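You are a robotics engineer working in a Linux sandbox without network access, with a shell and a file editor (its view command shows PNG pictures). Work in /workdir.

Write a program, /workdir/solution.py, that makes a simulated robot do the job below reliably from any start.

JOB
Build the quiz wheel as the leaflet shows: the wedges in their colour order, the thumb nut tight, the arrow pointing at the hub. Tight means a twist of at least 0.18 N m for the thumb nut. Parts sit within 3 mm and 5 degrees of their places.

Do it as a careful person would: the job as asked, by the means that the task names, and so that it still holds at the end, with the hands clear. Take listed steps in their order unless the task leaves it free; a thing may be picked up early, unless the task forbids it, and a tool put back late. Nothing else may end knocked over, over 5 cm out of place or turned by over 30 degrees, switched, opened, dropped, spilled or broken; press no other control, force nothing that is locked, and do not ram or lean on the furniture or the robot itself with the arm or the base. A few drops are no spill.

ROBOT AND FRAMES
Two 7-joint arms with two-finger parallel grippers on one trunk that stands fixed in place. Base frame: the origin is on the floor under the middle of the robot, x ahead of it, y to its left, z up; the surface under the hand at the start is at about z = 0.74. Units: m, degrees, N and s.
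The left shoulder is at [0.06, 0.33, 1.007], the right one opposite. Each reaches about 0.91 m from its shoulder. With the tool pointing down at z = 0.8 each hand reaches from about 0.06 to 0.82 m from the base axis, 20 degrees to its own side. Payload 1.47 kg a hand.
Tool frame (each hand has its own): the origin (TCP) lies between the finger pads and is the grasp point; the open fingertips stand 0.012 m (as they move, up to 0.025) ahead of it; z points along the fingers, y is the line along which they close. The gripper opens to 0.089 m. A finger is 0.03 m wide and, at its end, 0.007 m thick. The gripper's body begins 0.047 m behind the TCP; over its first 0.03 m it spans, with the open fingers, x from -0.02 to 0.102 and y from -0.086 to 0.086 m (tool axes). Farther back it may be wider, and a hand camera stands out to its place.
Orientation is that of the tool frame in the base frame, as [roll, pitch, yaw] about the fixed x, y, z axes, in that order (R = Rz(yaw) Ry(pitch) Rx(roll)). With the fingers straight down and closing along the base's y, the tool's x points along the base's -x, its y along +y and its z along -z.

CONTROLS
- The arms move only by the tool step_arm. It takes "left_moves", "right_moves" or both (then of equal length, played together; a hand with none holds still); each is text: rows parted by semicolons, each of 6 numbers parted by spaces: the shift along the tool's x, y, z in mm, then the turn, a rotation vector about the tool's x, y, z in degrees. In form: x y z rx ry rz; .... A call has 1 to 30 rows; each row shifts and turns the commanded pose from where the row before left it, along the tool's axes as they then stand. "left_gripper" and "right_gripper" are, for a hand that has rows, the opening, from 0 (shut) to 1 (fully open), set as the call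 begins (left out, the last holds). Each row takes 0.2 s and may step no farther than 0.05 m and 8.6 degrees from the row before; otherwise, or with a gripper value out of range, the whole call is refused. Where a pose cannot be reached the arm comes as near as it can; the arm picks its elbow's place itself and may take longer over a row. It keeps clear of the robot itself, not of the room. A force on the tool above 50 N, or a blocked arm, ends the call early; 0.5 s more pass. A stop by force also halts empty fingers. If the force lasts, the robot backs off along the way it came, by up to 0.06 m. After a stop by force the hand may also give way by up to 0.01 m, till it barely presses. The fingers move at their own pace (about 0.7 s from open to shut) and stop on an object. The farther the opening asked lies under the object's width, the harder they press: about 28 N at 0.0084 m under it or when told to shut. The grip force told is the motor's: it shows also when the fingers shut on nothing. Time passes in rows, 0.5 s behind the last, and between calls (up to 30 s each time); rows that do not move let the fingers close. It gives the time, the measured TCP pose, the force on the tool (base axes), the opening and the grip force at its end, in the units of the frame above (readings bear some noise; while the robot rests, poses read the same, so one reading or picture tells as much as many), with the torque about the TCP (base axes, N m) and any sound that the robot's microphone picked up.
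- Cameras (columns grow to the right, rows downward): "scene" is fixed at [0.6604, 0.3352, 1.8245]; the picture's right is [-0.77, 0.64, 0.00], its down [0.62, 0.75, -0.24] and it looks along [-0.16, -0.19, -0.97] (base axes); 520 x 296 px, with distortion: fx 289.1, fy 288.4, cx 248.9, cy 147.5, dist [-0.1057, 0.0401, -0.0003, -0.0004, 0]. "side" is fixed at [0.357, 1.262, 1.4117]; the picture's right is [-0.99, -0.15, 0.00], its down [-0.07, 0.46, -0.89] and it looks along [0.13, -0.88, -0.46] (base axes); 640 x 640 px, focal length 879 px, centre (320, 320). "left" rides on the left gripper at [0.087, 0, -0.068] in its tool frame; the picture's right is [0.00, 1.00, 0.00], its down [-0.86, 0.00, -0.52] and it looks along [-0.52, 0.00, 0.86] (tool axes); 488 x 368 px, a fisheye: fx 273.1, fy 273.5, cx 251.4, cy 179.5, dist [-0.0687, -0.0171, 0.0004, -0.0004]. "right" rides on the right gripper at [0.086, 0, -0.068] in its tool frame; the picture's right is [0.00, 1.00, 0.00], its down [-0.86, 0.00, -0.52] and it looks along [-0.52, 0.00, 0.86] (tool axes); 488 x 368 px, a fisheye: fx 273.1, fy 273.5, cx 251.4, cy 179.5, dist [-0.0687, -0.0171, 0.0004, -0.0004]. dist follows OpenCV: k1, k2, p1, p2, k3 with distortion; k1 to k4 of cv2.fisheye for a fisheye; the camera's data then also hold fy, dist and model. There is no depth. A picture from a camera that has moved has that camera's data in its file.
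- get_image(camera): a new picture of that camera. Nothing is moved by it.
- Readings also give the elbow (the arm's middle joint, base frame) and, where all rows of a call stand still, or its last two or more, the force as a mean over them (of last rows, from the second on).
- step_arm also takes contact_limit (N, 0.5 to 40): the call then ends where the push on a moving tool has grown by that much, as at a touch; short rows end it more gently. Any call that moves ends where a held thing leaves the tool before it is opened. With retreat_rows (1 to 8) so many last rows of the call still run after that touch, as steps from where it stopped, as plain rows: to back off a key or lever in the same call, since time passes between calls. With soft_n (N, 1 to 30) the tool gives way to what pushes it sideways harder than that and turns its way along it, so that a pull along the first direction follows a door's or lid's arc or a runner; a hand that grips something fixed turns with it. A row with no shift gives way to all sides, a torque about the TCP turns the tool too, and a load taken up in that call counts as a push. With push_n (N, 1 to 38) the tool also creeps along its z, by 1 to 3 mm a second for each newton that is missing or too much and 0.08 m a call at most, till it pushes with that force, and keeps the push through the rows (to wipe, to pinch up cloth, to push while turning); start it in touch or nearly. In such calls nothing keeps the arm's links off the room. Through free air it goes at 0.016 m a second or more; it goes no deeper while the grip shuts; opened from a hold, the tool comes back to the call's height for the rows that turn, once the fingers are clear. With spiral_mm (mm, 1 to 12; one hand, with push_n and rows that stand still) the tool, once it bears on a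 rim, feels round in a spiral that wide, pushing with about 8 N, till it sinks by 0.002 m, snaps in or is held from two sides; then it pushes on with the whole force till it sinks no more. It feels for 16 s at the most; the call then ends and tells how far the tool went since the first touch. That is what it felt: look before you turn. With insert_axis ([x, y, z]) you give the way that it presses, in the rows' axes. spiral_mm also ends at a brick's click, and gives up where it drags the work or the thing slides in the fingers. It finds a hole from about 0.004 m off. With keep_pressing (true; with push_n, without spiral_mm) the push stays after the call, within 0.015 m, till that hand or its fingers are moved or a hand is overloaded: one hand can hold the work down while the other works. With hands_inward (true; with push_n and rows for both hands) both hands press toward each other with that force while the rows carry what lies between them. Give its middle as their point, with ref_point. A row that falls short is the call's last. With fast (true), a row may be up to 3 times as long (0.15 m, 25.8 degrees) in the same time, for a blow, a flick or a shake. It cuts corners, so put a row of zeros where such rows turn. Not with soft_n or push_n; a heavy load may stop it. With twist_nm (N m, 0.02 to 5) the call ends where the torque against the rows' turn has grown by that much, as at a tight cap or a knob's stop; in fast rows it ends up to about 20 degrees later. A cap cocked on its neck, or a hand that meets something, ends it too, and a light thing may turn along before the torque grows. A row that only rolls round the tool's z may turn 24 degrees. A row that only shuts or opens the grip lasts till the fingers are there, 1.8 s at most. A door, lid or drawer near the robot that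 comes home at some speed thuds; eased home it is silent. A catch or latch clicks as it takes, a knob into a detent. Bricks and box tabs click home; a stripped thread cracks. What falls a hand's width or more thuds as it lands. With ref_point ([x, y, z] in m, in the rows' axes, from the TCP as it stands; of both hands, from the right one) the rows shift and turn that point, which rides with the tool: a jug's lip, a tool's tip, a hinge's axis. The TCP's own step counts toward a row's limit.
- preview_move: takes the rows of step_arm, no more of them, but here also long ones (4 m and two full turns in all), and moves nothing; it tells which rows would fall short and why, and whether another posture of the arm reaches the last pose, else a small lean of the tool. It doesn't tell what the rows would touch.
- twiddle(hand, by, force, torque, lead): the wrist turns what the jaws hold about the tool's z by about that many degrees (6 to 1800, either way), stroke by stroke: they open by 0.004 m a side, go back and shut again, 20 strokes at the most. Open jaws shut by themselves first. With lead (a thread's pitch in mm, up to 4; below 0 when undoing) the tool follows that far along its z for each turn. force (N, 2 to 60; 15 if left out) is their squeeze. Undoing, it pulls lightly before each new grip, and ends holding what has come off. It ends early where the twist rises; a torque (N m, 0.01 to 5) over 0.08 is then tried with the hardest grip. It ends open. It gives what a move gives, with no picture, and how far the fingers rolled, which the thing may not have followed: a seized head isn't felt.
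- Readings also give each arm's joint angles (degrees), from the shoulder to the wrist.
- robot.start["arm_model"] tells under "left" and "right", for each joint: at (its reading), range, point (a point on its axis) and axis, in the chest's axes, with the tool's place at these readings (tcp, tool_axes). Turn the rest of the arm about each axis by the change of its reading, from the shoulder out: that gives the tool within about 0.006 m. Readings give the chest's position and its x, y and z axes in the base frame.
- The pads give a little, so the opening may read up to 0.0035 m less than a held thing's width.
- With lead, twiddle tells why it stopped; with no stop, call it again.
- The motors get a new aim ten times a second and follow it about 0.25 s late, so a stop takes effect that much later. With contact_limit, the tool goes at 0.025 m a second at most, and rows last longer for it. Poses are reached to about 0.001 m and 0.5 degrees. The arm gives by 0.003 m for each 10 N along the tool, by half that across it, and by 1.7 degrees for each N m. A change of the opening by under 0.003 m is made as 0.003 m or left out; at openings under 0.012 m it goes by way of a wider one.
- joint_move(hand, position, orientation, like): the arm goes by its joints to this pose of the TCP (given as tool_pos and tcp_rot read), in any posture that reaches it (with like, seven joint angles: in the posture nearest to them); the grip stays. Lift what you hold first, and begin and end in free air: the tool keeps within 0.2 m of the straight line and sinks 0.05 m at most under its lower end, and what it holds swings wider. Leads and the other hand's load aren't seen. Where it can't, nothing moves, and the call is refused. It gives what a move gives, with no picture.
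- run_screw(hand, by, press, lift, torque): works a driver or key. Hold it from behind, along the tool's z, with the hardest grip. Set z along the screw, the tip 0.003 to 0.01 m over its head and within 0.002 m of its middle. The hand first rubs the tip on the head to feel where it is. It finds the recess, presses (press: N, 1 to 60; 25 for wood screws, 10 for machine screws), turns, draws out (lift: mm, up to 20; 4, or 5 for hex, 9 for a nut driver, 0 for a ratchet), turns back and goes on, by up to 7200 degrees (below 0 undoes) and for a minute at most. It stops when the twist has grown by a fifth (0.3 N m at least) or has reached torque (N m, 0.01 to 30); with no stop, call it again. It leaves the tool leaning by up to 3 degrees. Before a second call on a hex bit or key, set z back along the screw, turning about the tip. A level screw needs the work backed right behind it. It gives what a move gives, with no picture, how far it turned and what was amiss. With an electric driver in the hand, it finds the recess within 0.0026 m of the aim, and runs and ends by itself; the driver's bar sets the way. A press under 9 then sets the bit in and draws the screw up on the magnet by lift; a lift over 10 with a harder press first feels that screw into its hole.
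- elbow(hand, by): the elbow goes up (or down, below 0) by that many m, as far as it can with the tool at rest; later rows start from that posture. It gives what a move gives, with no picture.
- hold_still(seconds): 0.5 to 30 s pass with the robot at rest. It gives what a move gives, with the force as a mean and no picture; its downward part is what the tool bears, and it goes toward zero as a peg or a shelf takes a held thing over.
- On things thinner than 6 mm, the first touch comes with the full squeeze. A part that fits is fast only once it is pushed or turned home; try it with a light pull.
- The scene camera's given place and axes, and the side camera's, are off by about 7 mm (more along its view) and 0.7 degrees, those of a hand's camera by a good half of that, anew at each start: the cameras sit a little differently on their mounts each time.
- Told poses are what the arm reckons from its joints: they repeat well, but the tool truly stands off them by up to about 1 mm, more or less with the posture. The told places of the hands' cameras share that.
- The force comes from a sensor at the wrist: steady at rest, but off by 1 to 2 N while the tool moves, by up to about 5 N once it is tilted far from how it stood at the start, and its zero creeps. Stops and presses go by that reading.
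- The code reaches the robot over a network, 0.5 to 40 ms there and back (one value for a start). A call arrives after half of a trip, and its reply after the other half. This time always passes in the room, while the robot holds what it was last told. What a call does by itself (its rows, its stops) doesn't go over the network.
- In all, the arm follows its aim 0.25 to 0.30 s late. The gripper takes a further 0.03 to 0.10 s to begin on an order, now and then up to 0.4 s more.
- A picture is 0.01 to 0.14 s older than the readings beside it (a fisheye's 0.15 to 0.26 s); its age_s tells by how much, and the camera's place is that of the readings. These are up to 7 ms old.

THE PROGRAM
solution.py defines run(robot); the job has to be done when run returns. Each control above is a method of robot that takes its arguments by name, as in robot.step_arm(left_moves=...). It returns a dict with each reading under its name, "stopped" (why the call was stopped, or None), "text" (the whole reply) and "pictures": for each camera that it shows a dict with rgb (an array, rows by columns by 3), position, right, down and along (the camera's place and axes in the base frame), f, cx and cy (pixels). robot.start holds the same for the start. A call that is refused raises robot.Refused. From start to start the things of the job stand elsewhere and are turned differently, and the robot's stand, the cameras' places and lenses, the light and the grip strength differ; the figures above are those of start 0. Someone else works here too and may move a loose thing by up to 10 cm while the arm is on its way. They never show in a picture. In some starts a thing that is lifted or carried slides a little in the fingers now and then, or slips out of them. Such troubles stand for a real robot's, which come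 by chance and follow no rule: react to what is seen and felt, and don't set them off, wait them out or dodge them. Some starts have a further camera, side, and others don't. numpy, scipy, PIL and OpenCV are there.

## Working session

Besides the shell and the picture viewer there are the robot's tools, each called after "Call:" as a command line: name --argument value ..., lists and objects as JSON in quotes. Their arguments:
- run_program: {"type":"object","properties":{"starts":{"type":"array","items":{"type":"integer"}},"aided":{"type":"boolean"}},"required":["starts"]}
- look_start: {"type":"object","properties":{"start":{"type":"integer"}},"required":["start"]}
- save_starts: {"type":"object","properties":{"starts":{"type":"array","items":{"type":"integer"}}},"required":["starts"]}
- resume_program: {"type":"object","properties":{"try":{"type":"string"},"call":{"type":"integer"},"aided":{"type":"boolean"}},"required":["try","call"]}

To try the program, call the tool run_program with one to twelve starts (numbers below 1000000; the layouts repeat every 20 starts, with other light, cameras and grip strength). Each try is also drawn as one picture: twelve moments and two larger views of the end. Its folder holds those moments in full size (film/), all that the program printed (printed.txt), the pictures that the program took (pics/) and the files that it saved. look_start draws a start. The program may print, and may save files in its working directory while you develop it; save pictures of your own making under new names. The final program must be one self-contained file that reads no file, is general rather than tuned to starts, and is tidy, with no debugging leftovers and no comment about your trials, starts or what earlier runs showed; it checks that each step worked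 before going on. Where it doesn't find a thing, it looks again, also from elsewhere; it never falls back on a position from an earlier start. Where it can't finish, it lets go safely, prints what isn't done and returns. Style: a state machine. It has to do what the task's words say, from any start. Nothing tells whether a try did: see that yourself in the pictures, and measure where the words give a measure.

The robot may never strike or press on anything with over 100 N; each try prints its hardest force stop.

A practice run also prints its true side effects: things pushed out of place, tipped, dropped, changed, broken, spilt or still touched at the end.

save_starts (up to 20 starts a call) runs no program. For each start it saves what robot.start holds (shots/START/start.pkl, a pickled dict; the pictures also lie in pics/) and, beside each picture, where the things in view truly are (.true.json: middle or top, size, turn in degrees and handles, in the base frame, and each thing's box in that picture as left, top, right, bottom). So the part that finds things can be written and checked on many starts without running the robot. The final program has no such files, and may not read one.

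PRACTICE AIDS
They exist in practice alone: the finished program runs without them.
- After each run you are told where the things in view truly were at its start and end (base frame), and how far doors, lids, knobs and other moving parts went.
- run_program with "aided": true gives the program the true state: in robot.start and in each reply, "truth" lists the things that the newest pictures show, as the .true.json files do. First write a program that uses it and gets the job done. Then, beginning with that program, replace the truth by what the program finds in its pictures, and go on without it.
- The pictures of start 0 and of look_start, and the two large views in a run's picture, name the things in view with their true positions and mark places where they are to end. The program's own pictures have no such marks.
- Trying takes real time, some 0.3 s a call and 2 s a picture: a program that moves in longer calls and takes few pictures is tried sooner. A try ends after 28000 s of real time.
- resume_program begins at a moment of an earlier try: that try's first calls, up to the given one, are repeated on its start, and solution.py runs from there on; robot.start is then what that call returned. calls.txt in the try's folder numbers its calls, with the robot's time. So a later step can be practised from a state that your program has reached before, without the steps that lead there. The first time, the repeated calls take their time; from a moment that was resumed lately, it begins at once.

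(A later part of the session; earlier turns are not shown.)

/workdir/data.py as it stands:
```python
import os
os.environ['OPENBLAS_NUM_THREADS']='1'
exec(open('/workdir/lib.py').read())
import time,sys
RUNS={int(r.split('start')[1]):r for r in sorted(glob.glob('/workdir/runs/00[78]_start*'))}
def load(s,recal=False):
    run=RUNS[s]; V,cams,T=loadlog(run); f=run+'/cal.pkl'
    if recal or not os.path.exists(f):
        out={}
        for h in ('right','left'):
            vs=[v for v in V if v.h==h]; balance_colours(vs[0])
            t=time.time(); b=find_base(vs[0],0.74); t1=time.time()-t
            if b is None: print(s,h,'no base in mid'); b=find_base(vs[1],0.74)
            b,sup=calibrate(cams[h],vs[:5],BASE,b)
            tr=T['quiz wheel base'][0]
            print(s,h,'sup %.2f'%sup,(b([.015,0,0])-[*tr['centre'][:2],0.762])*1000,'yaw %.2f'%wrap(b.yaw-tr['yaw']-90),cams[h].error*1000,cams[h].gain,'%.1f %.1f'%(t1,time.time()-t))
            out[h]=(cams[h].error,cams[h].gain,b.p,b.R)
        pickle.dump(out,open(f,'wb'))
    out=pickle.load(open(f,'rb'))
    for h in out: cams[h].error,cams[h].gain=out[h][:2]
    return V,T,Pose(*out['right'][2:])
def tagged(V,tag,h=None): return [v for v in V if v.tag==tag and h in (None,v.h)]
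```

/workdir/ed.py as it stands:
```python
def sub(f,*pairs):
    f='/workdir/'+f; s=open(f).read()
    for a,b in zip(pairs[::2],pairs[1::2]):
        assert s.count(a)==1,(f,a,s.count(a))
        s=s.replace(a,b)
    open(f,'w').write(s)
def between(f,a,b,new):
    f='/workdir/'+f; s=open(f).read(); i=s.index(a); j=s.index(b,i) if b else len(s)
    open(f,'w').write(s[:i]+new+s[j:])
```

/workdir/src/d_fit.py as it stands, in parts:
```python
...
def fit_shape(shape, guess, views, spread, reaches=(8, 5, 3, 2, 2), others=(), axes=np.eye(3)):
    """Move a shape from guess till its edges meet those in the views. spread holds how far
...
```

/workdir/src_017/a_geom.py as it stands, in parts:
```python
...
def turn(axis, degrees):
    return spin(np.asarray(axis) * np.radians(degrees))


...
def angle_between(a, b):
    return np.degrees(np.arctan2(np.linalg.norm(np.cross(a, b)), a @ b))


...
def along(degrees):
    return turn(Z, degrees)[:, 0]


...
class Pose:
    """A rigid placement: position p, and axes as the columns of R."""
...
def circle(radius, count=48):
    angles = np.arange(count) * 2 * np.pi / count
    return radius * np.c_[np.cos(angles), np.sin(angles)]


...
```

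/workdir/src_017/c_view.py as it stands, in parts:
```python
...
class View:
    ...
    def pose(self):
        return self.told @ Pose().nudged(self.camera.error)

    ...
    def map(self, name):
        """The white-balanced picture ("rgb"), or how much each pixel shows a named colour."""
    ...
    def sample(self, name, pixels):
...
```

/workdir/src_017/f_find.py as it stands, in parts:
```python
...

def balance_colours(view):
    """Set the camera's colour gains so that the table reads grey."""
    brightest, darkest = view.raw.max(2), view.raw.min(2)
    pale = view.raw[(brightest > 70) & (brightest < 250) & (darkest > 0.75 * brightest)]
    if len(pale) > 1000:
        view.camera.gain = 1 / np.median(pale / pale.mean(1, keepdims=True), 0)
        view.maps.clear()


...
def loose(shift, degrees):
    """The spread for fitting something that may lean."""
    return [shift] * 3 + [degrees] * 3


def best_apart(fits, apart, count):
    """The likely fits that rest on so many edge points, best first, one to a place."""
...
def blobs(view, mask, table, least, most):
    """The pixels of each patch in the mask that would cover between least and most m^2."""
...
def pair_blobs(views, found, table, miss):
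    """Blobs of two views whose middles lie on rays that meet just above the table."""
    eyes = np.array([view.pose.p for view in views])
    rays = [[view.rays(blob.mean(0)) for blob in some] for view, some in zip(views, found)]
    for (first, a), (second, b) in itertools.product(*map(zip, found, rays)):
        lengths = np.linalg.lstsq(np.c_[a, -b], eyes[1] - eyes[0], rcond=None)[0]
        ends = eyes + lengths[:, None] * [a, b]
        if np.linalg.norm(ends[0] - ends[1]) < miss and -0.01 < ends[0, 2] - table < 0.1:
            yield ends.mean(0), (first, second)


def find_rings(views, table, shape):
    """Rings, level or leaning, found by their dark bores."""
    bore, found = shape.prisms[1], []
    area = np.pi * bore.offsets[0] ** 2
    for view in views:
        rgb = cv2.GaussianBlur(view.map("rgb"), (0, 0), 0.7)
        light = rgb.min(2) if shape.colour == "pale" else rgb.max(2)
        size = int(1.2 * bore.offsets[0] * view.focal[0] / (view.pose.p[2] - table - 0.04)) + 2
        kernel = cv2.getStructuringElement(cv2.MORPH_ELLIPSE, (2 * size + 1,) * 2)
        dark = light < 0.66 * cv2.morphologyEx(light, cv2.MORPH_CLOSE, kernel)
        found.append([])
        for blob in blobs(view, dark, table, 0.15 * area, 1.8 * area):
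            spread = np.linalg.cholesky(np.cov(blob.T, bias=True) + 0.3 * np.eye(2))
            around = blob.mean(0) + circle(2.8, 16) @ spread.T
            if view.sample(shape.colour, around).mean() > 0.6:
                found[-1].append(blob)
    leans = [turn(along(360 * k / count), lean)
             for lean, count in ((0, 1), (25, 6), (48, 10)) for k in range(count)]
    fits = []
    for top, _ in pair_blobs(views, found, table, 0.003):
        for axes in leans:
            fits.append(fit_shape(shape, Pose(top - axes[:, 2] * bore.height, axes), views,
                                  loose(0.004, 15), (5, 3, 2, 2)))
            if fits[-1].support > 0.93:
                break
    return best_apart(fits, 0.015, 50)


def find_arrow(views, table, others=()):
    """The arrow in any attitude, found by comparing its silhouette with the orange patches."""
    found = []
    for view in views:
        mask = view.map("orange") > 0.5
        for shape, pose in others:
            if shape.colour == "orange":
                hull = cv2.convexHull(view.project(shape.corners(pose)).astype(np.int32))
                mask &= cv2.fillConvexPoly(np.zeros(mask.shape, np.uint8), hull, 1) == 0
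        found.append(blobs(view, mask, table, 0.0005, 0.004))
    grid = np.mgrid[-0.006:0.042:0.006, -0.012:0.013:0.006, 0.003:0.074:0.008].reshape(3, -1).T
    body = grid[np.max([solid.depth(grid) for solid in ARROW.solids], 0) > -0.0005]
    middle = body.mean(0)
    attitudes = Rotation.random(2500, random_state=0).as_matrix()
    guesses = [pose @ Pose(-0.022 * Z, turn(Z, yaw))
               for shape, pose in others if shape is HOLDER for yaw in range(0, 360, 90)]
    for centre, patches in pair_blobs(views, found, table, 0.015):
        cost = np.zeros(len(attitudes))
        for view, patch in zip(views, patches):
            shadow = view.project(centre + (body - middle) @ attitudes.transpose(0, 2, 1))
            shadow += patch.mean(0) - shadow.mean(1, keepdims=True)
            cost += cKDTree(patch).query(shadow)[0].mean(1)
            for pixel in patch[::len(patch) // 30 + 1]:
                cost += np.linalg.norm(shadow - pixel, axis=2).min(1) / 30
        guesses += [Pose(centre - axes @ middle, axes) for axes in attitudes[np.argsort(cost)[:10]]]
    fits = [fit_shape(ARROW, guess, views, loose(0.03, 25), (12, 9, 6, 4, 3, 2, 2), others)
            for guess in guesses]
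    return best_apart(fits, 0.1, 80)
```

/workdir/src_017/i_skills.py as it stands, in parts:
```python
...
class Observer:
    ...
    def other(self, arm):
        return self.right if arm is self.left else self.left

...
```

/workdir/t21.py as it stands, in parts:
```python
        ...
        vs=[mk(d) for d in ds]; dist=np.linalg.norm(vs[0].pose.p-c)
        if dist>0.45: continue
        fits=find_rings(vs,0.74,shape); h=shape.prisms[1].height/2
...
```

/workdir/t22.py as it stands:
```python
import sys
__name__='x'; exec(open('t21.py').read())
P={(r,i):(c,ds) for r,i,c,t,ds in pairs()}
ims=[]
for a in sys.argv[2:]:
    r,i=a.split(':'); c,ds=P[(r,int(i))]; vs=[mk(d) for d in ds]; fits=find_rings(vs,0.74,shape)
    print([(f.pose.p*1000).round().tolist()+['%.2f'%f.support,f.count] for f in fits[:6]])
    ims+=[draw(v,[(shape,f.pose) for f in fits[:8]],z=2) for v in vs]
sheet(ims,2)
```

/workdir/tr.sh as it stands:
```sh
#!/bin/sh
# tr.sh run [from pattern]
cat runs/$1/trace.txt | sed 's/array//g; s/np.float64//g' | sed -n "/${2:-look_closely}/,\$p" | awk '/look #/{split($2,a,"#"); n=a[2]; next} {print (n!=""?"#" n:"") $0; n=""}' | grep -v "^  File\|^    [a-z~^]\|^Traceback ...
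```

View /workdir/v/a.png

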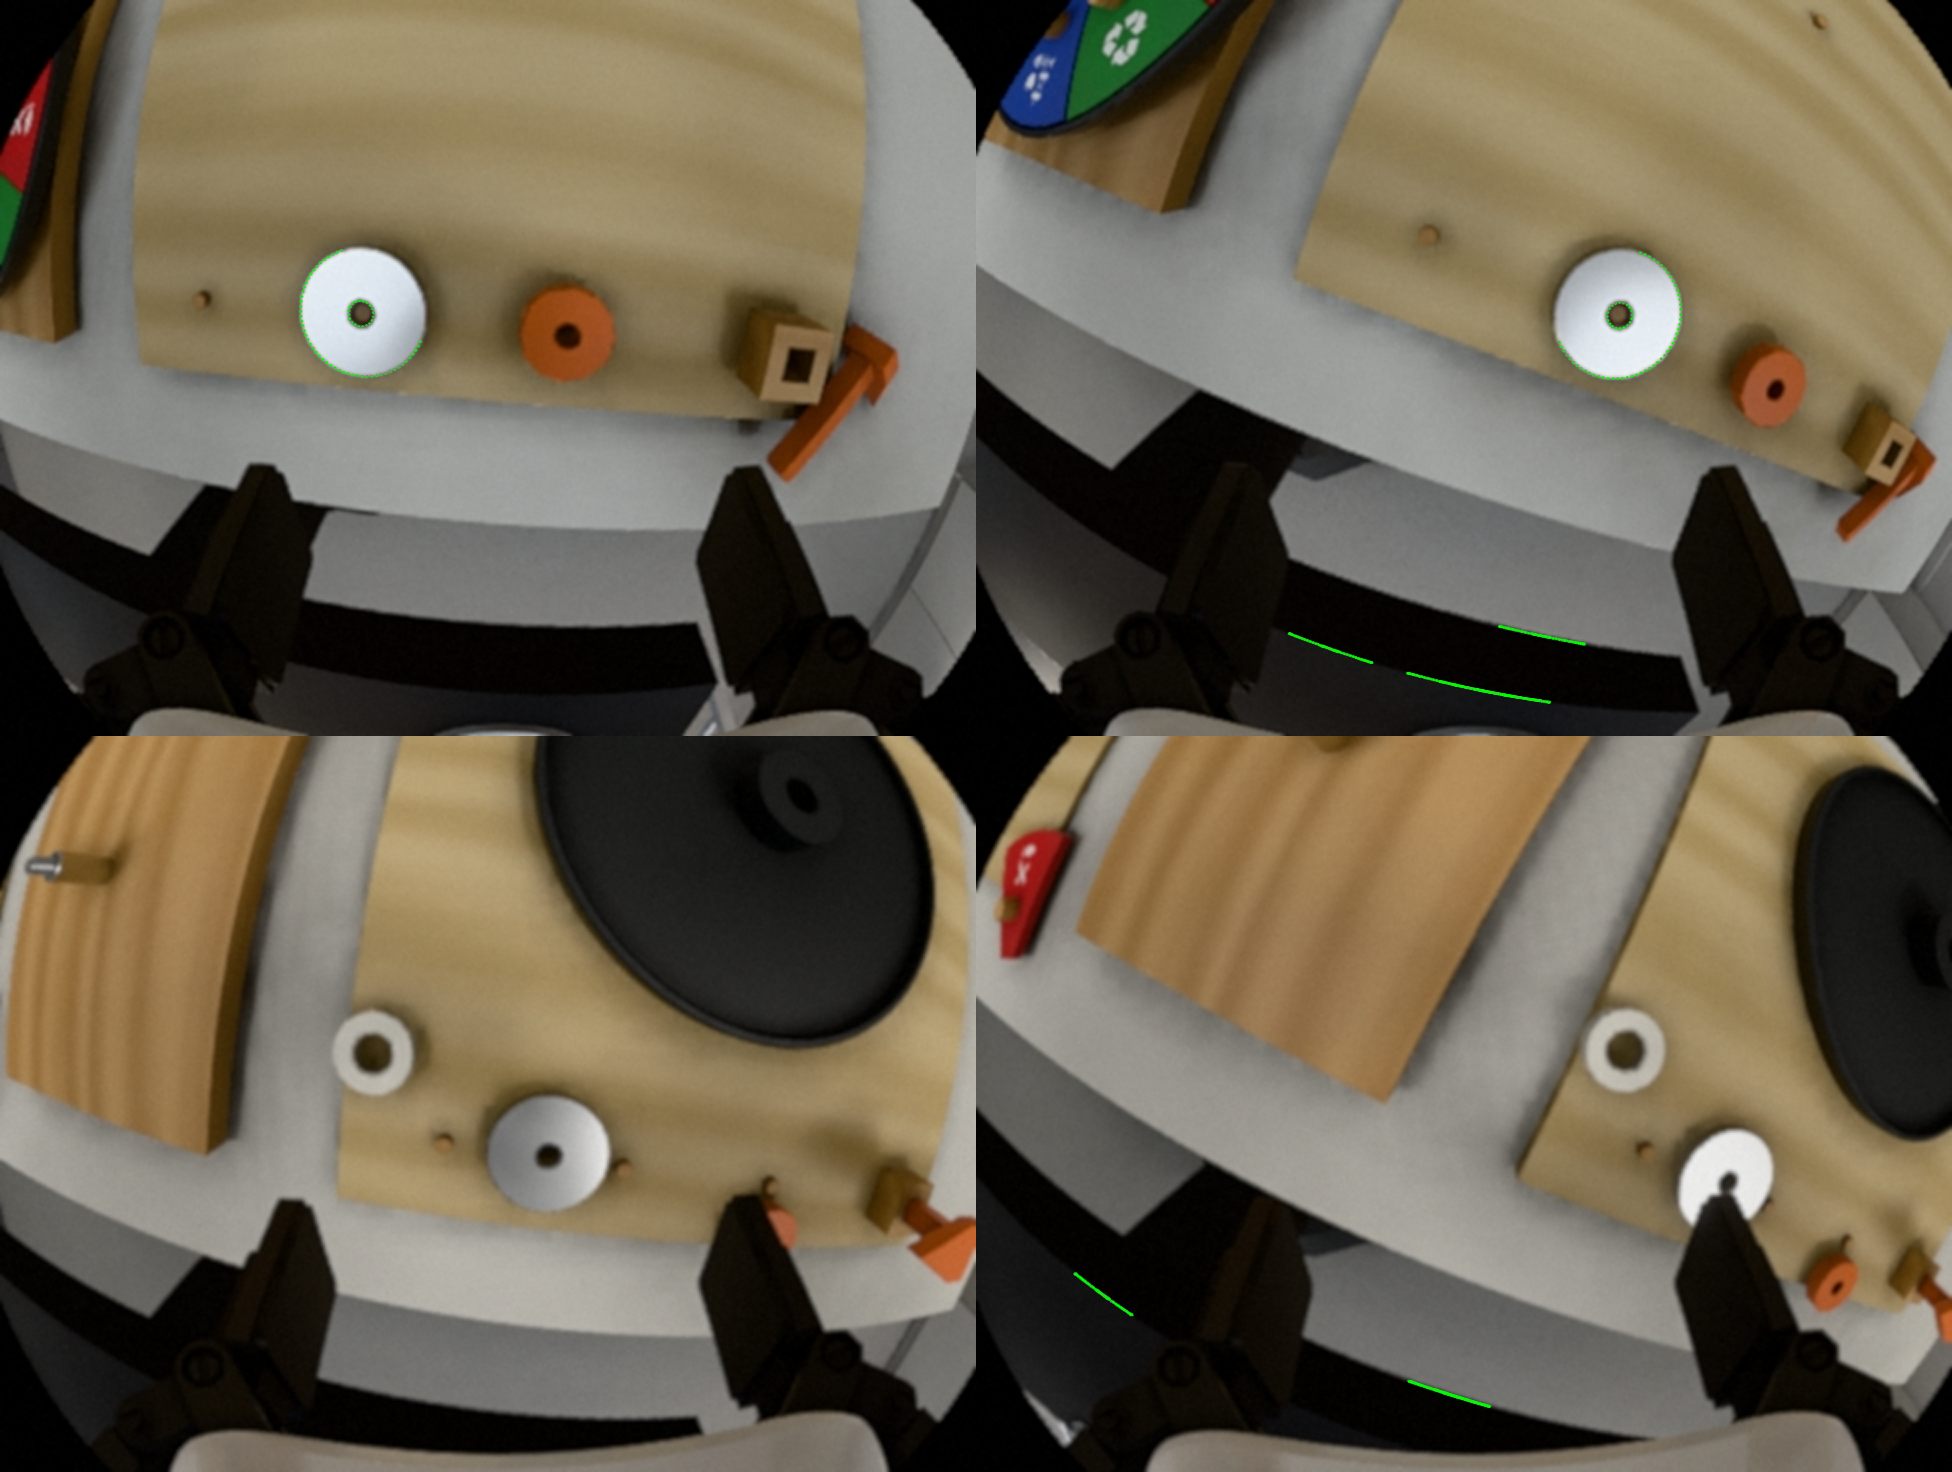

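```bash
cd /workdir; cat > e1.py <<'EOF'
from ed import *
sub('src/f_find.py','dark = light < 0.66 * cv2.morphologyEx(light, cv2.MORPH_CLOSE, kernel)','dark = light < 0.8 * cv2.morphologyEx(light, cv2.MORPH_CLOSE, kernel) - 16',
'''    return best_apart(fits, 0.015, 50)
''','''    facing = [fit for fit in fits
              if all(angle_between(fit.pose.R[:, 2], view.pose.p - fit.pose.p) < 72 for view in views)]
    return best_apart(facing, 0.015, 50)
''')
EOF
python3 e1.py; python3 t21.py disc;  python3 t22.py disc 017_start10:104 017_start10:153
```

```text
017_start10 5 far d0.41 tilt 33 []
017_start10 20 far d0.34 tilt 33 []
017_start10 100 far d0.35 tilt 33 ['0.58 n96 e190.0 t20']
017_start10 102 near d0.21 tilt 33 ['0.62 n166 e0.9 t32']
017_start10 104 near d0.20 tilt 33 ['0.76 n160 e2.8 t32']
017_start10 112 near d0.20 tilt 33 ['0.67 n160 e1.0 t35']
017_start10 137 near d0.20 tilt 33 ['0.66 n164 e0.5 t35']
017_start10 143 near d0.20 tilt 33 ['0.61 n160 e4.3 t22']
017_start10 145 near d0.20 tilt 33 ['0.74 n161 e2.6 t31']
017_start10 153 near d0.20 tilt 33 ['0.69 n166 e1.6 t31', '0.50 n120 e140.0 t56']
017_start10 160 far d0.41 tilt 33 []
017_start10 173 far d0.40 tilt 33 ['0.61 n128 e162.0 t19', '0.53 n136 e205.7 t38']
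017_start10 189 far d0.36 tilt 33 ['0.57 n121 e290.1 t37', '0.55 n164 e246.3 t41', '0.52 n67 e297.5 t4', '0.50 n144 e109.5 t11']
017_start10 195 near d0.20 tilt 33 ['0.68 n162 e1.7 t32']
017_start3 88 near d0.20 tilt 0 ['0.99 n150 e0.9 t2', '0.59 n68 e206.0 t20', '0.59 n64 e181.5 t58']
017_start6 18 near d0.21 tilt 0 ['1.00 n138 e0.6 t2', '0.59 n58 e182.0 t45']
near 23 found 23 false 4 sup 0.83 err 1.32
far 37 found 31 false 42 sup 0.90 err 1.11
144 s
[[430.0, -98.0, 749.0, '0.76', 160]]
[[430.0, -99.0, 751.0, '0.69', 166], [418.0, 32.0, 816.0, '0.50', 120]]
```

View /workdir/v/a.png

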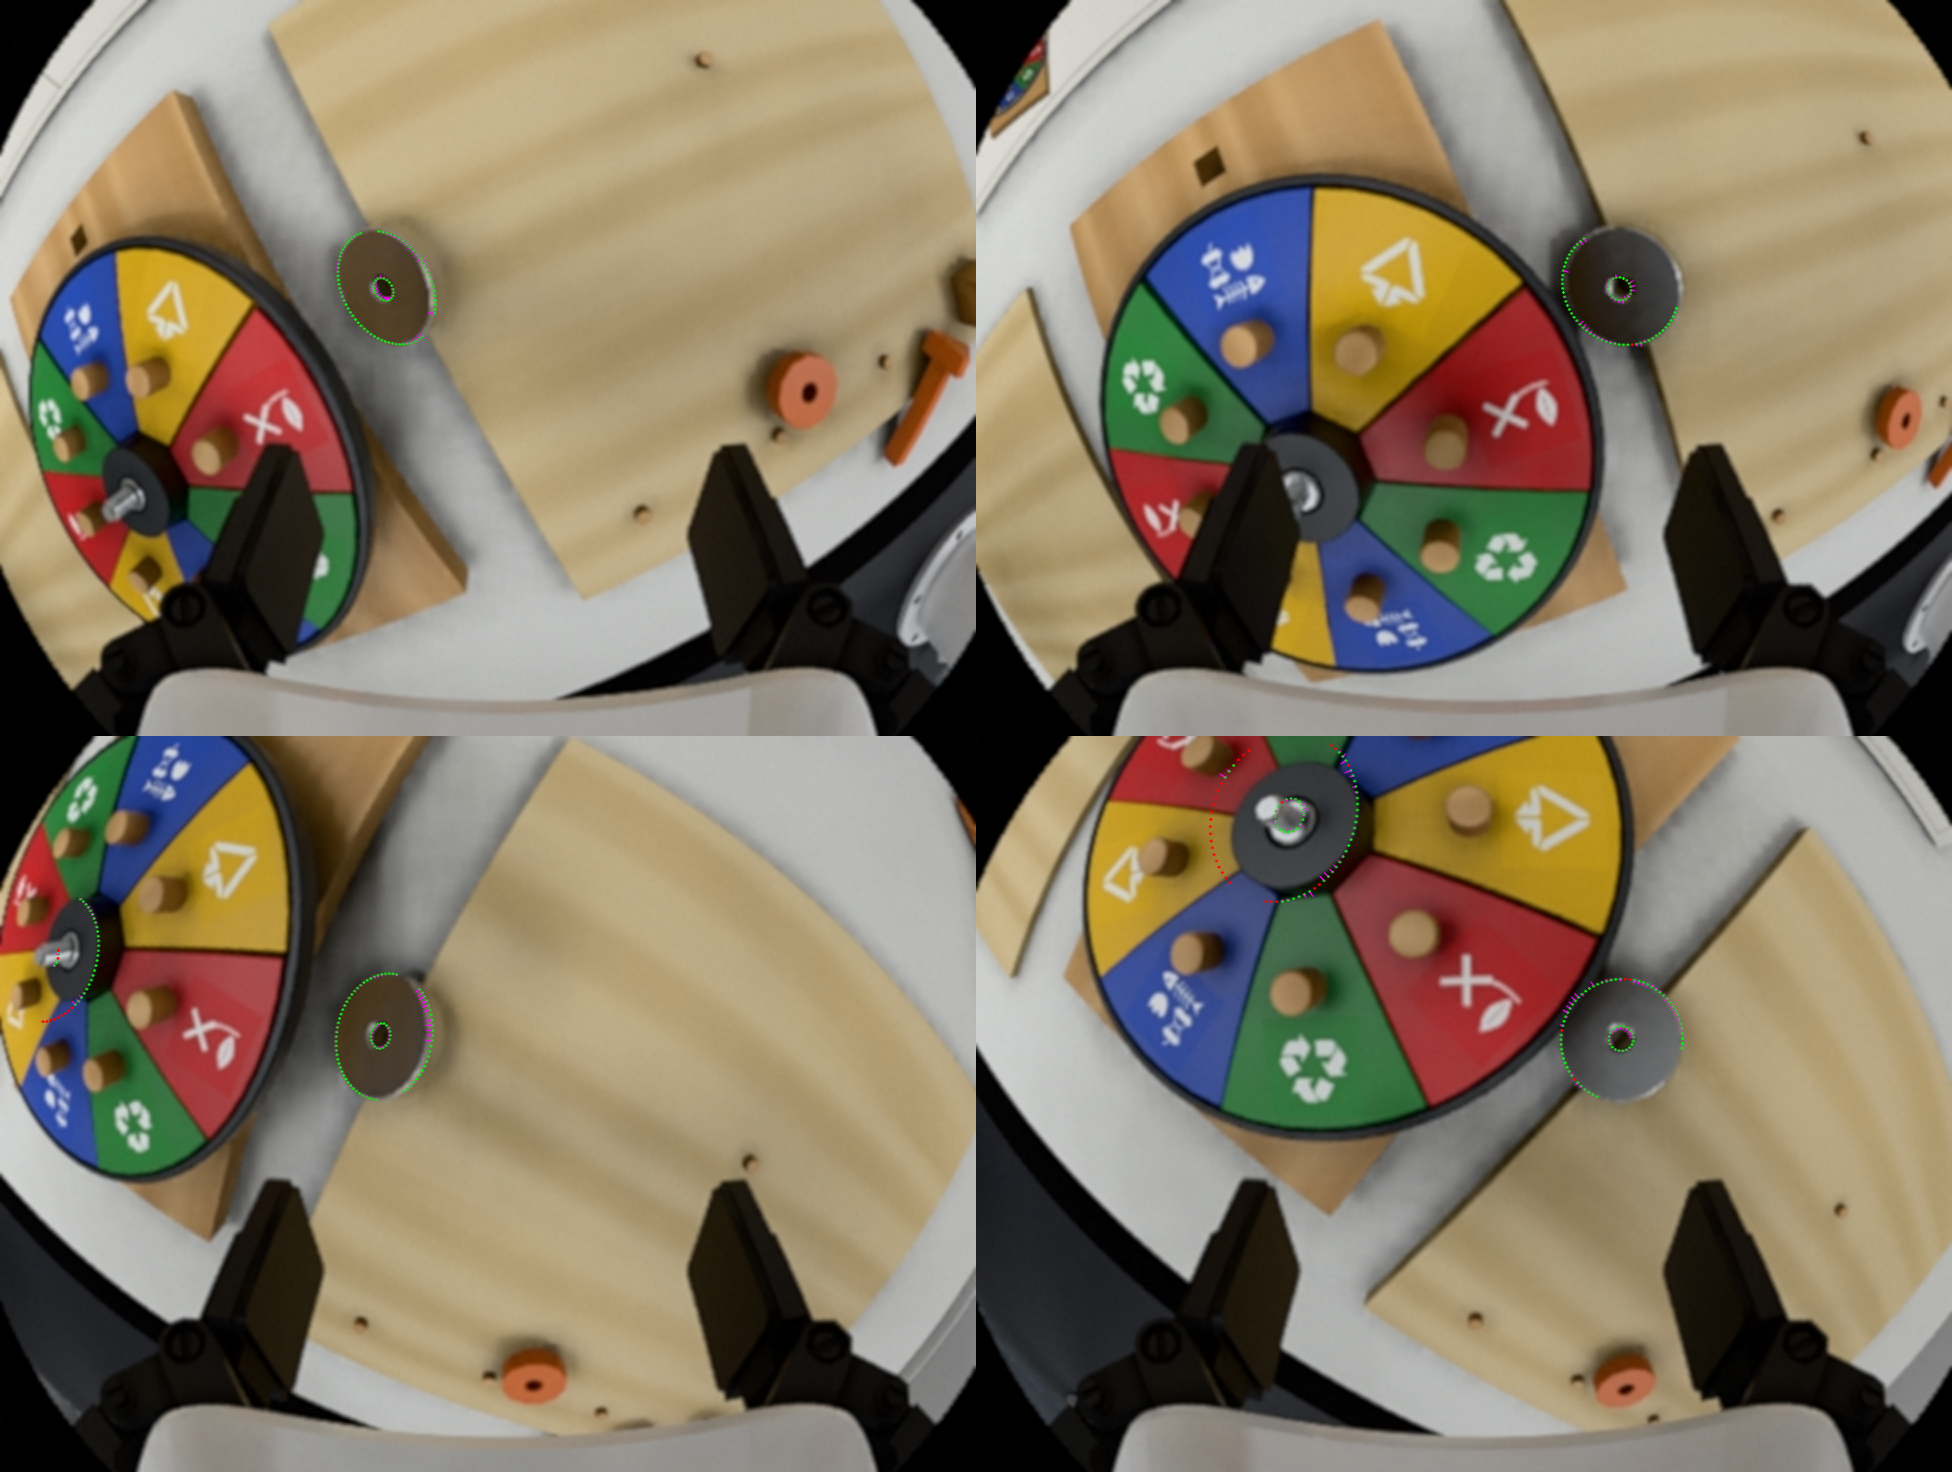

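```bash
cd /workdir; cat > e1.py <<'EOF'
from ed import *
sub('src/f_find.py','''        dark = light < 0.8 * cv2.morphologyEx(light, cv2.MORPH_CLOSE, kernel) - 16
        found.append([])
        for blob in blobs(view, dark, table, 0.15 * area, 1.8 * area):
''','''        face = cv2.morphologyEx(light, cv2.MORPH_CLOSE, kernel)
        dark = (light < 0.7 * face + 8 * (face < 100)) & (face > 45)
        found.append([])
        for blob in blobs(view, dark, table, 0.15 * area, 1.8 * area):
''')
EOF
python3 e1.py; (python3 t21.py disc > /tmp/o1.txt &) ; NEW=1 python3 t21.py collar; NEW=1 python3 t21.py nut; sleep 20; cat /tmp/o1.txt
```

```text
017_start1 5 far d0.41 tilt 45 []
017_start1 14 far d0.41 tilt 45 []
017_start10 100 far d0.35 tilt 0 ['0.59 n64 e76.7 t23', '0.54 n63 e80.7 t38', '0.52 n51 e553.1 t22', '0.51 n55 e517.0 t52']
017_start10 102 far d0.25 tilt 0 []
017_start10 104 far d0.25 tilt 0 []
017_start10 110 far d0.38 tilt 0 []
017_start10 112 far d0.24 tilt 0 []
017_start10 114 far d0.25 tilt 0 []
017_start10 121 far d0.36 tilt 0 []
017_start10 127 far d0.39 tilt 0 []
017_start10 135 far d0.25 tilt 0 []
017_start10 137 far d0.24 tilt 0 []
017_start10 141 far d0.35 tilt 0 []
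017_start10 143 far d0.24 tilt 0 []
017_start10 145 far d0.25 tilt 0 []
017_start10 151 far d0.38 tilt 0 []
017_start10 153 far d0.24 tilt 0 []
017_start10 155 far d0.25 tilt 0 []
017_start10 162 far d0.36 tilt 0 []
017_start10 168 far d0.39 tilt 0 ['0.52 n105 e82.1 t50', '0.52 n108 e75.4 t33']
017_start10 175 far d0.36 tilt 0 ['0.54 n107 e81.6 t49']
017_start10 189 far d0.39 tilt 0 ['0.56 n108 e77.2 t25']
017_start10 195 far d0.25 tilt 0 []
017_start10 197 far d0.24 tilt 0 []
017_start17 86 near d0.19 tilt 0 []
017_start17 110 far d0.26 tilt 0 []
017_start18 92 near d0.19 tilt 0 []
017_start19 20 far d0.41 tilt 0 []
017_start19 88 near d0.18 tilt 0 []
017_start3 5 far d0.42 tilt 45 []
017_start3 14 far d0.42 tilt 45 []
017_start3 24 far d0.44 tilt 0 []
017_start3 88 far d0.29 tilt 0 []
017_start3 92 near d0.19 tilt 0 []
017_start6 5 far d0.42 tilt 38 []
017_start6 90 near d0.18 tilt 0 []
017_start6 110 far d0.26 tilt 0 []
017_start9 20 far d0.43 tilt 0 []
017_start9 108 far d0.26 tilt 0 []
near 13 found 8 false 0 sup 0.91 err 1.28
far 43 found 9 false 10 sup 0.87 err 1.34
93 s
near 14 found 14 false 0 sup 0.94 err 0.63
far 37 found 37 false 6 sup 0.97 err 1.03
46 s
017_start10 5 far d0.41 tilt 33 []
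017_start10 20 far d0.34 tilt 33 []
017_start10 104 near d0.20 tilt 33 []
017_start10 112 near d0.20 tilt 33 ['0.66 n160 e0.8 t36']
017_start10 135 near d0.20 tilt 33 []
017_start10 137 near d0.20 tilt 33 ['0.64 n168 e0.6 t32']
017_start10 143 near d0.20 tilt 33 ['0.59 n170 e1.7 t30']
017_start10 145 near d0.20 tilt 33 []
017_start10 153 near d0.20 tilt 33 ['0.64 n174 e4.3 t24']
017_start10 173 far d0.40 tilt 33 []
017_start10 195 near d0.20 tilt 33 ['0.68 n162 e1.7 t33']
017_start10 197 near d0.20 tilt 33 ['0.70 n166 e0.8 t32']
017_start3 88 near d0.20 tilt 0 ['0.99 n150 e0.9 t2', '0.58 n68 e207.2 t21']
017_start6 18 near d0.21 tilt 0 ['1.00 n140 e0.6 t2', '0.61 n55 e182.2 t44']
017_start9 14 near d0.21 tilt 0 []
near 23 found 19 false 2 sup 0.83 err 1.17
far 37 found 34 false 24 sup 0.88 err 1.26
150 s
```

```bash
cd /workdir; cat > e1.py <<'EOF'
from ed import *
between('src/f_find.py','def find_rings','def find_arrow','''def find_bores(view, table, shape):
    """Dark spots of about the size of a ring's bore, with the ring's colour around them."""
    radius = shape.prisms[1].offsets[0]
    rgb = cv2.GaussianBlur(view.map("rgb"), (0, 0), 0.7)
    light = rgb.min(2) if shape.colour == "pale" else rgb.max(2)
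    size = int(1.2 * radius * view.focal[0] / (view.pose.p[2] - table - 0.04)) + 2
    face = cv2.morphologyEx(light, cv2.MORPH_CLOSE,
                            cv2.getStructuringElement(cv2.MORPH_ELLIPSE, (2 * size + 1,) * 2))
    found = []
    for share in (0.66, 0.5, 0.8):
        for blob in blobs(view, (light < share * face) & (face > 45), table, 0.5 * radius ** 2, 5.7 * radius ** 2):
            spread = np.linalg.cholesky(np.cov(blob.T, bias=True) + 0.3 * np.eye(2))
            around = blob.mean(0) + circle(2.8, 16) @ spread.T
            if (view.sample(shape.colour, around).mean() > 0.6 and np.linalg.cond(spread) < 3.5
                    and all(np.linalg.norm(blob.mean(0) - other.mean(0)) > 2 for other in found)):
                found.append(blob)
    return found


def find_rings(views, table, shape):
    """Rings, level or leaning, found by their bores."""
    leans = [turn(along(360 * k / count), lean)
             for lean, count in ((0, 1), (25, 6), (48, 10)) for k in range(count)]
    fits = []

    def faces_cameras(pose):
        return all(angle_between(pose.R[:, 2], view.pose.p - pose.p) < 72 for view in views)

    for top, _ in pair_blobs(views, [find_bores(view, table, shape) for view in views], table, 0.003):
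        guesses = [Pose(top - axes[:, 2] * shape.prisms[1].height, axes) for axes in leans]
        for guess in filter(faces_cameras, guesses):
            fits.append(fit_shape(shape, guess, views, loose(0.004, 15), (5, 3, 2, 2)))
            if fits[-1].support > 0.93:
                break
    return best_apart([fit for fit in fits if faces_cameras(fit.pose)], 0.015, 50)


''')
sub('src/f_find.py','''and -0.01 < ends[0, 2] - table < 0.1:''','''and -0.01 < ends[0, 2] - table < 0.1 and ends[0, 0] > NEAREST:''',
'''def balance_colours''','''NEAREST = 0.17      # nothing of the job lies nearer to the robot than this x


def balance_colours''')
sub('t21.py',"if dist>0.45: continue","if dist>0.45 or (name=='collar' and c[2]>0.766): continue")
EOF
python3 e1.py; (python3 t21.py disc > /tmp/o1.txt &) ; python3 t21.py collar;  python3 t21.py nut; sleep 100; cat /tmp/o1.txt
```

```text
017_start1 14 far d0.41 tilt 45 []
017_start3 5 far d0.42 tilt 45 []
017_start3 14 far d0.42 tilt 45 []
017_start6 5 far d0.42 tilt 38 []
near 8 found 8 false 0 sup 0.91 err 1.28
far 14 found 10 false 4 sup 0.84 err 1.86
29 s
near 14 found 14 false 0 sup 0.94 err 0.63
far 37 found 37 false 5 sup 0.97 err 0.99
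19 s
```

```bash
cd /workdir; sleep 120; cat /tmp/o1.txt; python3 t22.py collar 017_start3:5 017_start6:5
```

```text
017_start10 5 far d0.41 tilt 33 []
017_start10 20 far d0.34 tilt 33 []
017_start10 102 near d0.21 tilt 33 ['0.62 n167 e1.0 t32']
017_start10 104 near d0.20 tilt 33 ['0.74 n159 e2.9 t31']
017_start10 112 near d0.20 tilt 33 ['0.67 n160 e1.0 t35']
017_start10 137 near d0.20 tilt 33 ['0.64 n168 e0.6 t32']
017_start10 143 near d0.20 tilt 33 ['0.58 n168 e1.6 t30']
017_start10 145 near d0.20 tilt 33 ['0.74 n162 e2.5 t31']
017_start10 153 near d0.20 tilt 33 ['0.63 n174 e4.1 t23']
017_start10 195 near d0.20 tilt 33 ['0.69 n162 e1.8 t32']
017_start3 88 near d0.20 tilt 0 ['0.99 n150 e0.9 t2', '0.60 n70 e203.8 t38']
017_start6 18 near d0.21 tilt 0 ['1.00 n140 e0.6 t2', '0.61 n58 e181.9 t42']
017_start9 14 near d0.21 tilt 0 []
near 23 found 22 false 2 sup 0.82 err 1.37
far 37 found 35 false 58 sup 0.88 err 1.36
194 s
[]
[]
```

View /workdir/v/a.png

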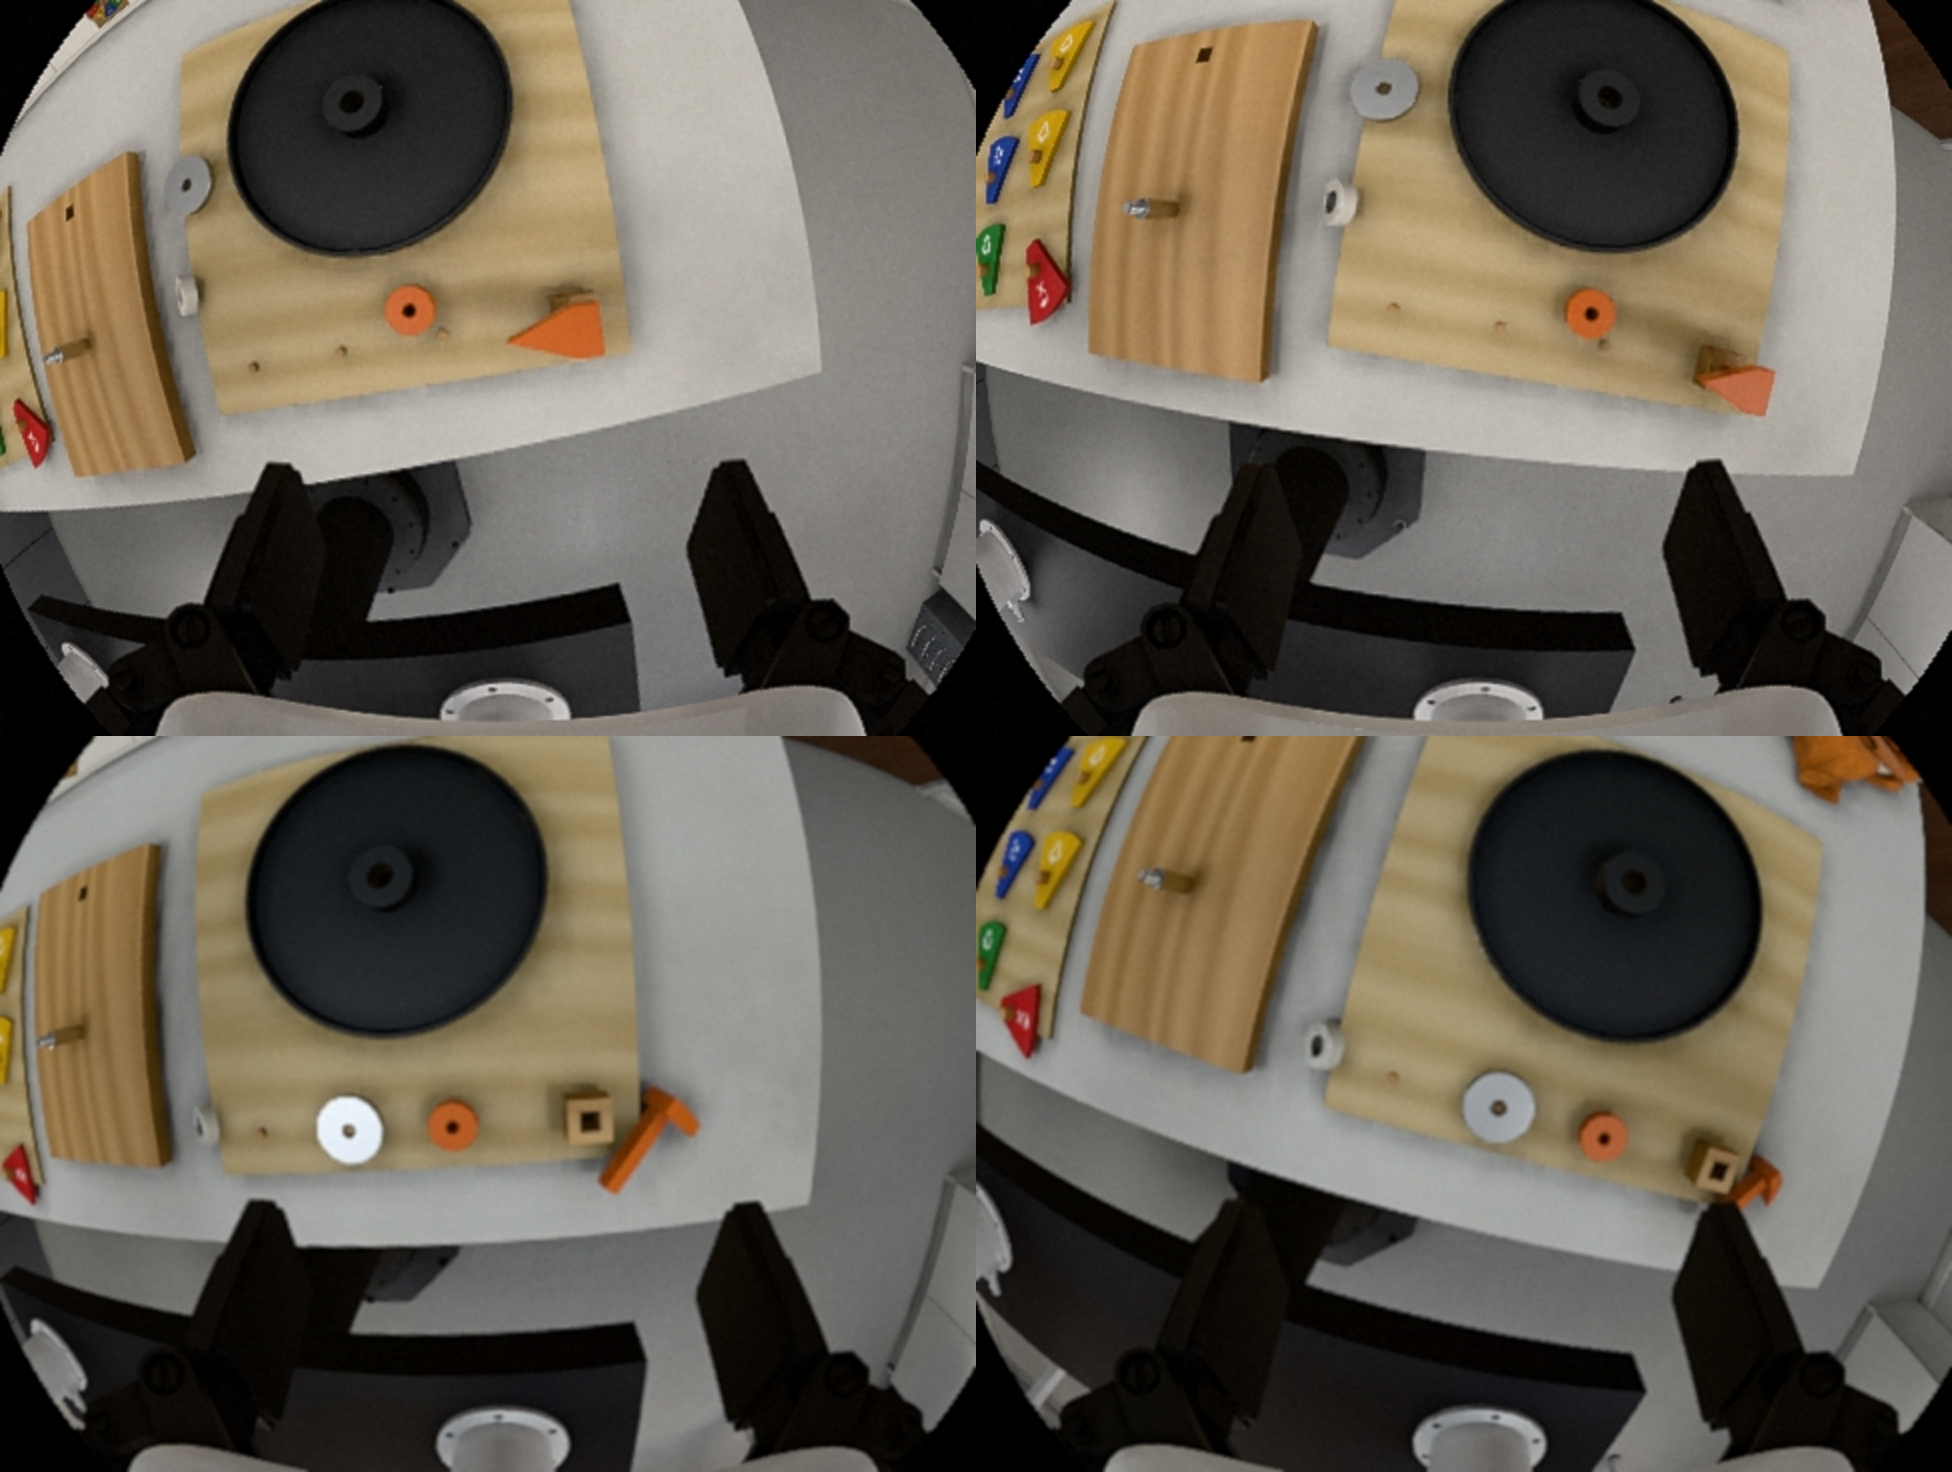

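```bash
cd /workdir; grep -n -B7 -A14 "SETBACK WEDGES" runs/017_start1/trace.txt | sed 's/array//g' | grep -v "look #" | cut -c1-220; echo; ./tr.sh 017_start18 "STATE ARROW" 220 | head -42; grep -il "thud" runs/017*/*.txt
```

```text
182-   fit take green sup 0.88 n97 moved [-0.3 -0.6  0.2] [ 0.1 -1.4 -0.3]
183-   call 307 step_arm left {'contact_limit': 4} -> row 15 (left): touch [303.7 560.2 776.2] F [-1.0, 0.5, 0.2] T [-0.09, -0.14, -0.01] w 0.0262 t 487.5
185-   fit measure_held green sup 0.83 n94 moved [ 0.5  1.6 -0.2] [-0.6  0.8 -0.2]
186-  measure_held call 310 cpu 0.0 (([ 1.4, -0.4,  0.2]), 'mir', ([0., 0., 0.]), ([ 0.3, -1. ,  0.2]), 0.0129)
187-  take call 310 cpu 0.1 ('green wedge', 0.0129, ([ 1.6, -0.4, -0. ]))
188-   call 311 step_arm left {} -> row 4 (left): the held thing left the tool [303.1 560.1 875.4] F [-0.9, 0.5, -0.1] T [-0.1, -0.12, -0.01] w 0.0 t 491.2
189:SETBACK WEDGES the green wedge slipped out of the fingers
191-   fit follow_base group2 sup 0.88 n263 moved [0.2 0.1 0. ] [-0.  0. -0.]
192-  follow_wheel call 316 cpu 0.3 {0: '-0.6/-0.8', 1: '-1.9/0.5', 2: '-2.6/1.3', 3: '-2.6/1.0'}
193-STATE WEDGES call 316 t 497.8
196-  overlook call 322 cpu 3.7 (([398., 396., 740.]), '[ 447.3 -189.9  751.7] yaw 4.9 tilt 0.0', {'green wedge': [([255., 523., 740.])]})
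199-  look_closely call 331 cpu 2.8 ('green wedge', '[253.9 522.5 739. ] yaw 62.7 tilt 2.5')
200-  plan_grip call 331 cpu 0.4 ('round', 'cost 0.0 lean 3 roll 48 open 27')
202-   fit take green sup 0.98 n96 moved [-0.2 -1.1 -0.7] [0.6 1.6 0.2]
203-   call 337 step_arm left {'contact_limit': 4} -> row 14 (left): touch [253.2 522.2 775.2] F [-1.4, 0.4, 1.4] T [-0.07, -0.13, 0.0] w 0.027 t 531.2

STATE ARROW call 530 t 969.3
#102  overlook call 538 cpu 5.4 (([ 375., -250.,  741.]), '[ 409.3 -241.6  752.3] yaw -0.0 tilt 0.0', {'arrow': [([ 295., -406.,  792.]), ([427.,  -5., 872.])]})
#104  look_closely call 547 cpu 3.1 ('arrow', '[ 264.9 -419.8  746.1] yaw 80.0 tilt 82.0')
  plan_grip call 547 cpu 6.7 ('post', 'cost 1.3 lean 8 roll 13 open 26')
#105   fit take arrow sup 0.89 n138 moved [-0.4 -0.1 -0.4] [0.2 0.7 0. ]
   call 553 step_arm right {'contact_limit': 4} ->  [ 272.9 -421.5  768.6] F [0.3, 0.3, -0.6] T [-0.03, -0.01, 0.0] w 0.0256 t 1015.3
#106   fit measure_held arrow sup 0.97 n140 moved [-0.3  0.2 -1. ] [ 0.3 -0.6  0.2]
  measure_held call 556 cpu 0.1 (([ 0.4, -0.1,  0.7]), 'mir', ([0., 0., 0.]), ([ 0.5,  0.5, -0.1]), 0.012)
  take call 556 cpu 0.2 ('arrow', 0.012, ([ 1.2, -0.1, -0.2]))
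   call 557 step_arm right {} -> row 4 (right): the held thing left the tool [ 272.8 -421.5  868.2] F [0.3, 0.2, -0.8] T [-0.02, 0.0, -0.03] w 0.0 t 1019.7
SETBACK ARROW the arrow slipped out of the fingers
#107   fit follow_base group2 sup 0.95 n266 moved [-0.3 -0.1  0. ] [-0.  0. -0.]
  follow_wheel call 563 cpu 0.7 {0: '-0.7/0.0', 1: '-0.8/0.8', 2: '-0.8/0.9', 3: '-1.1/0.7', 4: '-1.6/-0.1', 5: '-2.9/0.9', 6: '-2.1/-0.2', 7: '-1.6/0.9'}
STATE ARROW call 563 t 1027.6
#111  look_closely call 575 cpu 3.7 ('arrow', None)
#113  overlook call 582 cpu 5.9 (([ 375., -250.,  741.]), '[ 409.3 -241.5  751.6] yaw -0.0 tilt 0.0', {'arrow': [([ 204., -485.,  744.]), ([422., 104., 776.]), ([425.,   0., 840.])]})
#115  look_closely call 591 cpu 2.6 ('arrow', '[ 205.9 -483.1  746.4] yaw -136.3 tilt 88.0')
  plan_grip call 591 cpu 7.2 ('post', 'cost 0.9 lean 2 roll 84 open 26')
#116   fit take arrow sup 0.82 n118 moved [-0.5 -1.1 -0.3] [-0.5  0.8  0.1]
   call 597 step_arm right {'contact_limit': 4} ->  [ 220.1 -470.2  768. ] F [0.4, -0.1, -0.1] T [0.01, 0.03, 0.0] w 0.0256 t 1089.6
#117   fit measure_held arrow sup 0.74 n122 moved [-0.2  0.  -1. ] [ 1.4 -0.9 -0.3]
  measure_held call 600 cpu 0.9 (([ 0.2, -0.2,  0.6]), 'mir', ([0., 0., 0.]), ([0.4, 1.6, 0.4]), 0.012)
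  take call 600 cpu 1.0 ('arrow', 0.012, ([ 0.5, -0.2,  0.2]))
#118   fit measure_held arrow sup 0.62 n125 moved [0.2 0.2 0.4] [-1.5  0.1  0.2]
  measure_held call 604 cpu 0.6 (([1. , 0. , 0.1]), 'mir', ([-0.4,  0. ,  0.4]), ([0.4, 0.2, 0. ]), 0.012)
#119   fit pass_over arrow sup 0.80 n132 moved [ 0.4 -1.1  1.2] [-1.4  0.   0.1]
#120   fit take arrow sup 0.89 n136 moved [-0.5 -1.5  0.2] [-0.5 -0.  -0.4]
   call 611 step_arm left {'contact_limit': 4} ->  [420.4 -98.8 917.7] F [-0.9, -0.5, -1.1] T [-0.08, -0.11, 0.04] w 0.0424 t 1109.7
#121   fit measure_held arrow sup 0.81 n108 moved [ 0.1  0.1 -0.1] [0.6 0.3 0.1]
  measure_held call 614 cpu 0.0 (([-0.1,  0.1,  0. ]), 'mir', ([0., 0., 0.]), ([ 0.3,  0.5, -0.4]), 0.028)
  take call 614 cpu 0.1 ('arrow', 0.028, ([-0.3,  0.1,  0.2]))
  let_go arrow [ -14.4 -198.3  103.5] yaw -104.2 tilt 50.6 F [ 1.4  0.2 -0.3] call 614
#122   fit measure_held arrow sup 0.89 n108 moved [ 0.4  0.1 -0.6] [-0.2 -0.4 -0.9]
  measure_held call 621 cpu 0.0 (([0.1, 0. , 0.9]), 'mir', ([ 0.1, -0. , -0.1]), ([-0. ,  0.8,  0.5]), 0.028)
   fit follow_base group2 sup 0.93 n174 moved [ 0.1  0.3 -0. ] [-0.  0.  0.]
   call 623 step_arm left {'contact_limit': 5} -> row 14 (left): touch [541.3  39.3 825.7] F [-0.3, 0.4, 0.8] T [-0.03, 0.05, -0.02] w 0.028 t 1132.7
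   call 624 step_arm left {'push_n': 15} ->  [542.7  38.5 825.4] F [-4.4, 3.2, 14.9] T [0.2, 0.2, 0.0] w 0.028 t 1134.2
  let_go arrow [123.1  -0.7 -18.5] yaw 179.9 tilt 0.3 F [-4.4  3.2 14.9] call 624
#123   fit follow_base group2 sup 0.94 n233 moved [ 0.2 -0.1  0.1] [-0.  0.  0.]
  follow_wheel call 631 cpu 0.8 {0: '-0.5/0.1', 1: '-0.7/0.6', 2: '-0.9/1.1', 3: '-1.1/1.0', 4: '-1.8/0.4', 5: '-3.0/0.8', 6: '-2.1/-0.1', 7: '-1.6/1.0'}
   call 633 step_arm left {'contact_limit': 4} -> row 14 (left): touch [542.8  39.7 844. ] F [0.4, -0.3, 1.1] T [0.0, 0.03, -0.01] w 0.0 t 1148.8
   call 634 step_arm left {'push_n': 25} ->  [545.5  38.  843.7] F [-4.4, 4.2, 24.0] T [0.23, 0.39, 0.01] w 0.0 t 1150.7
```

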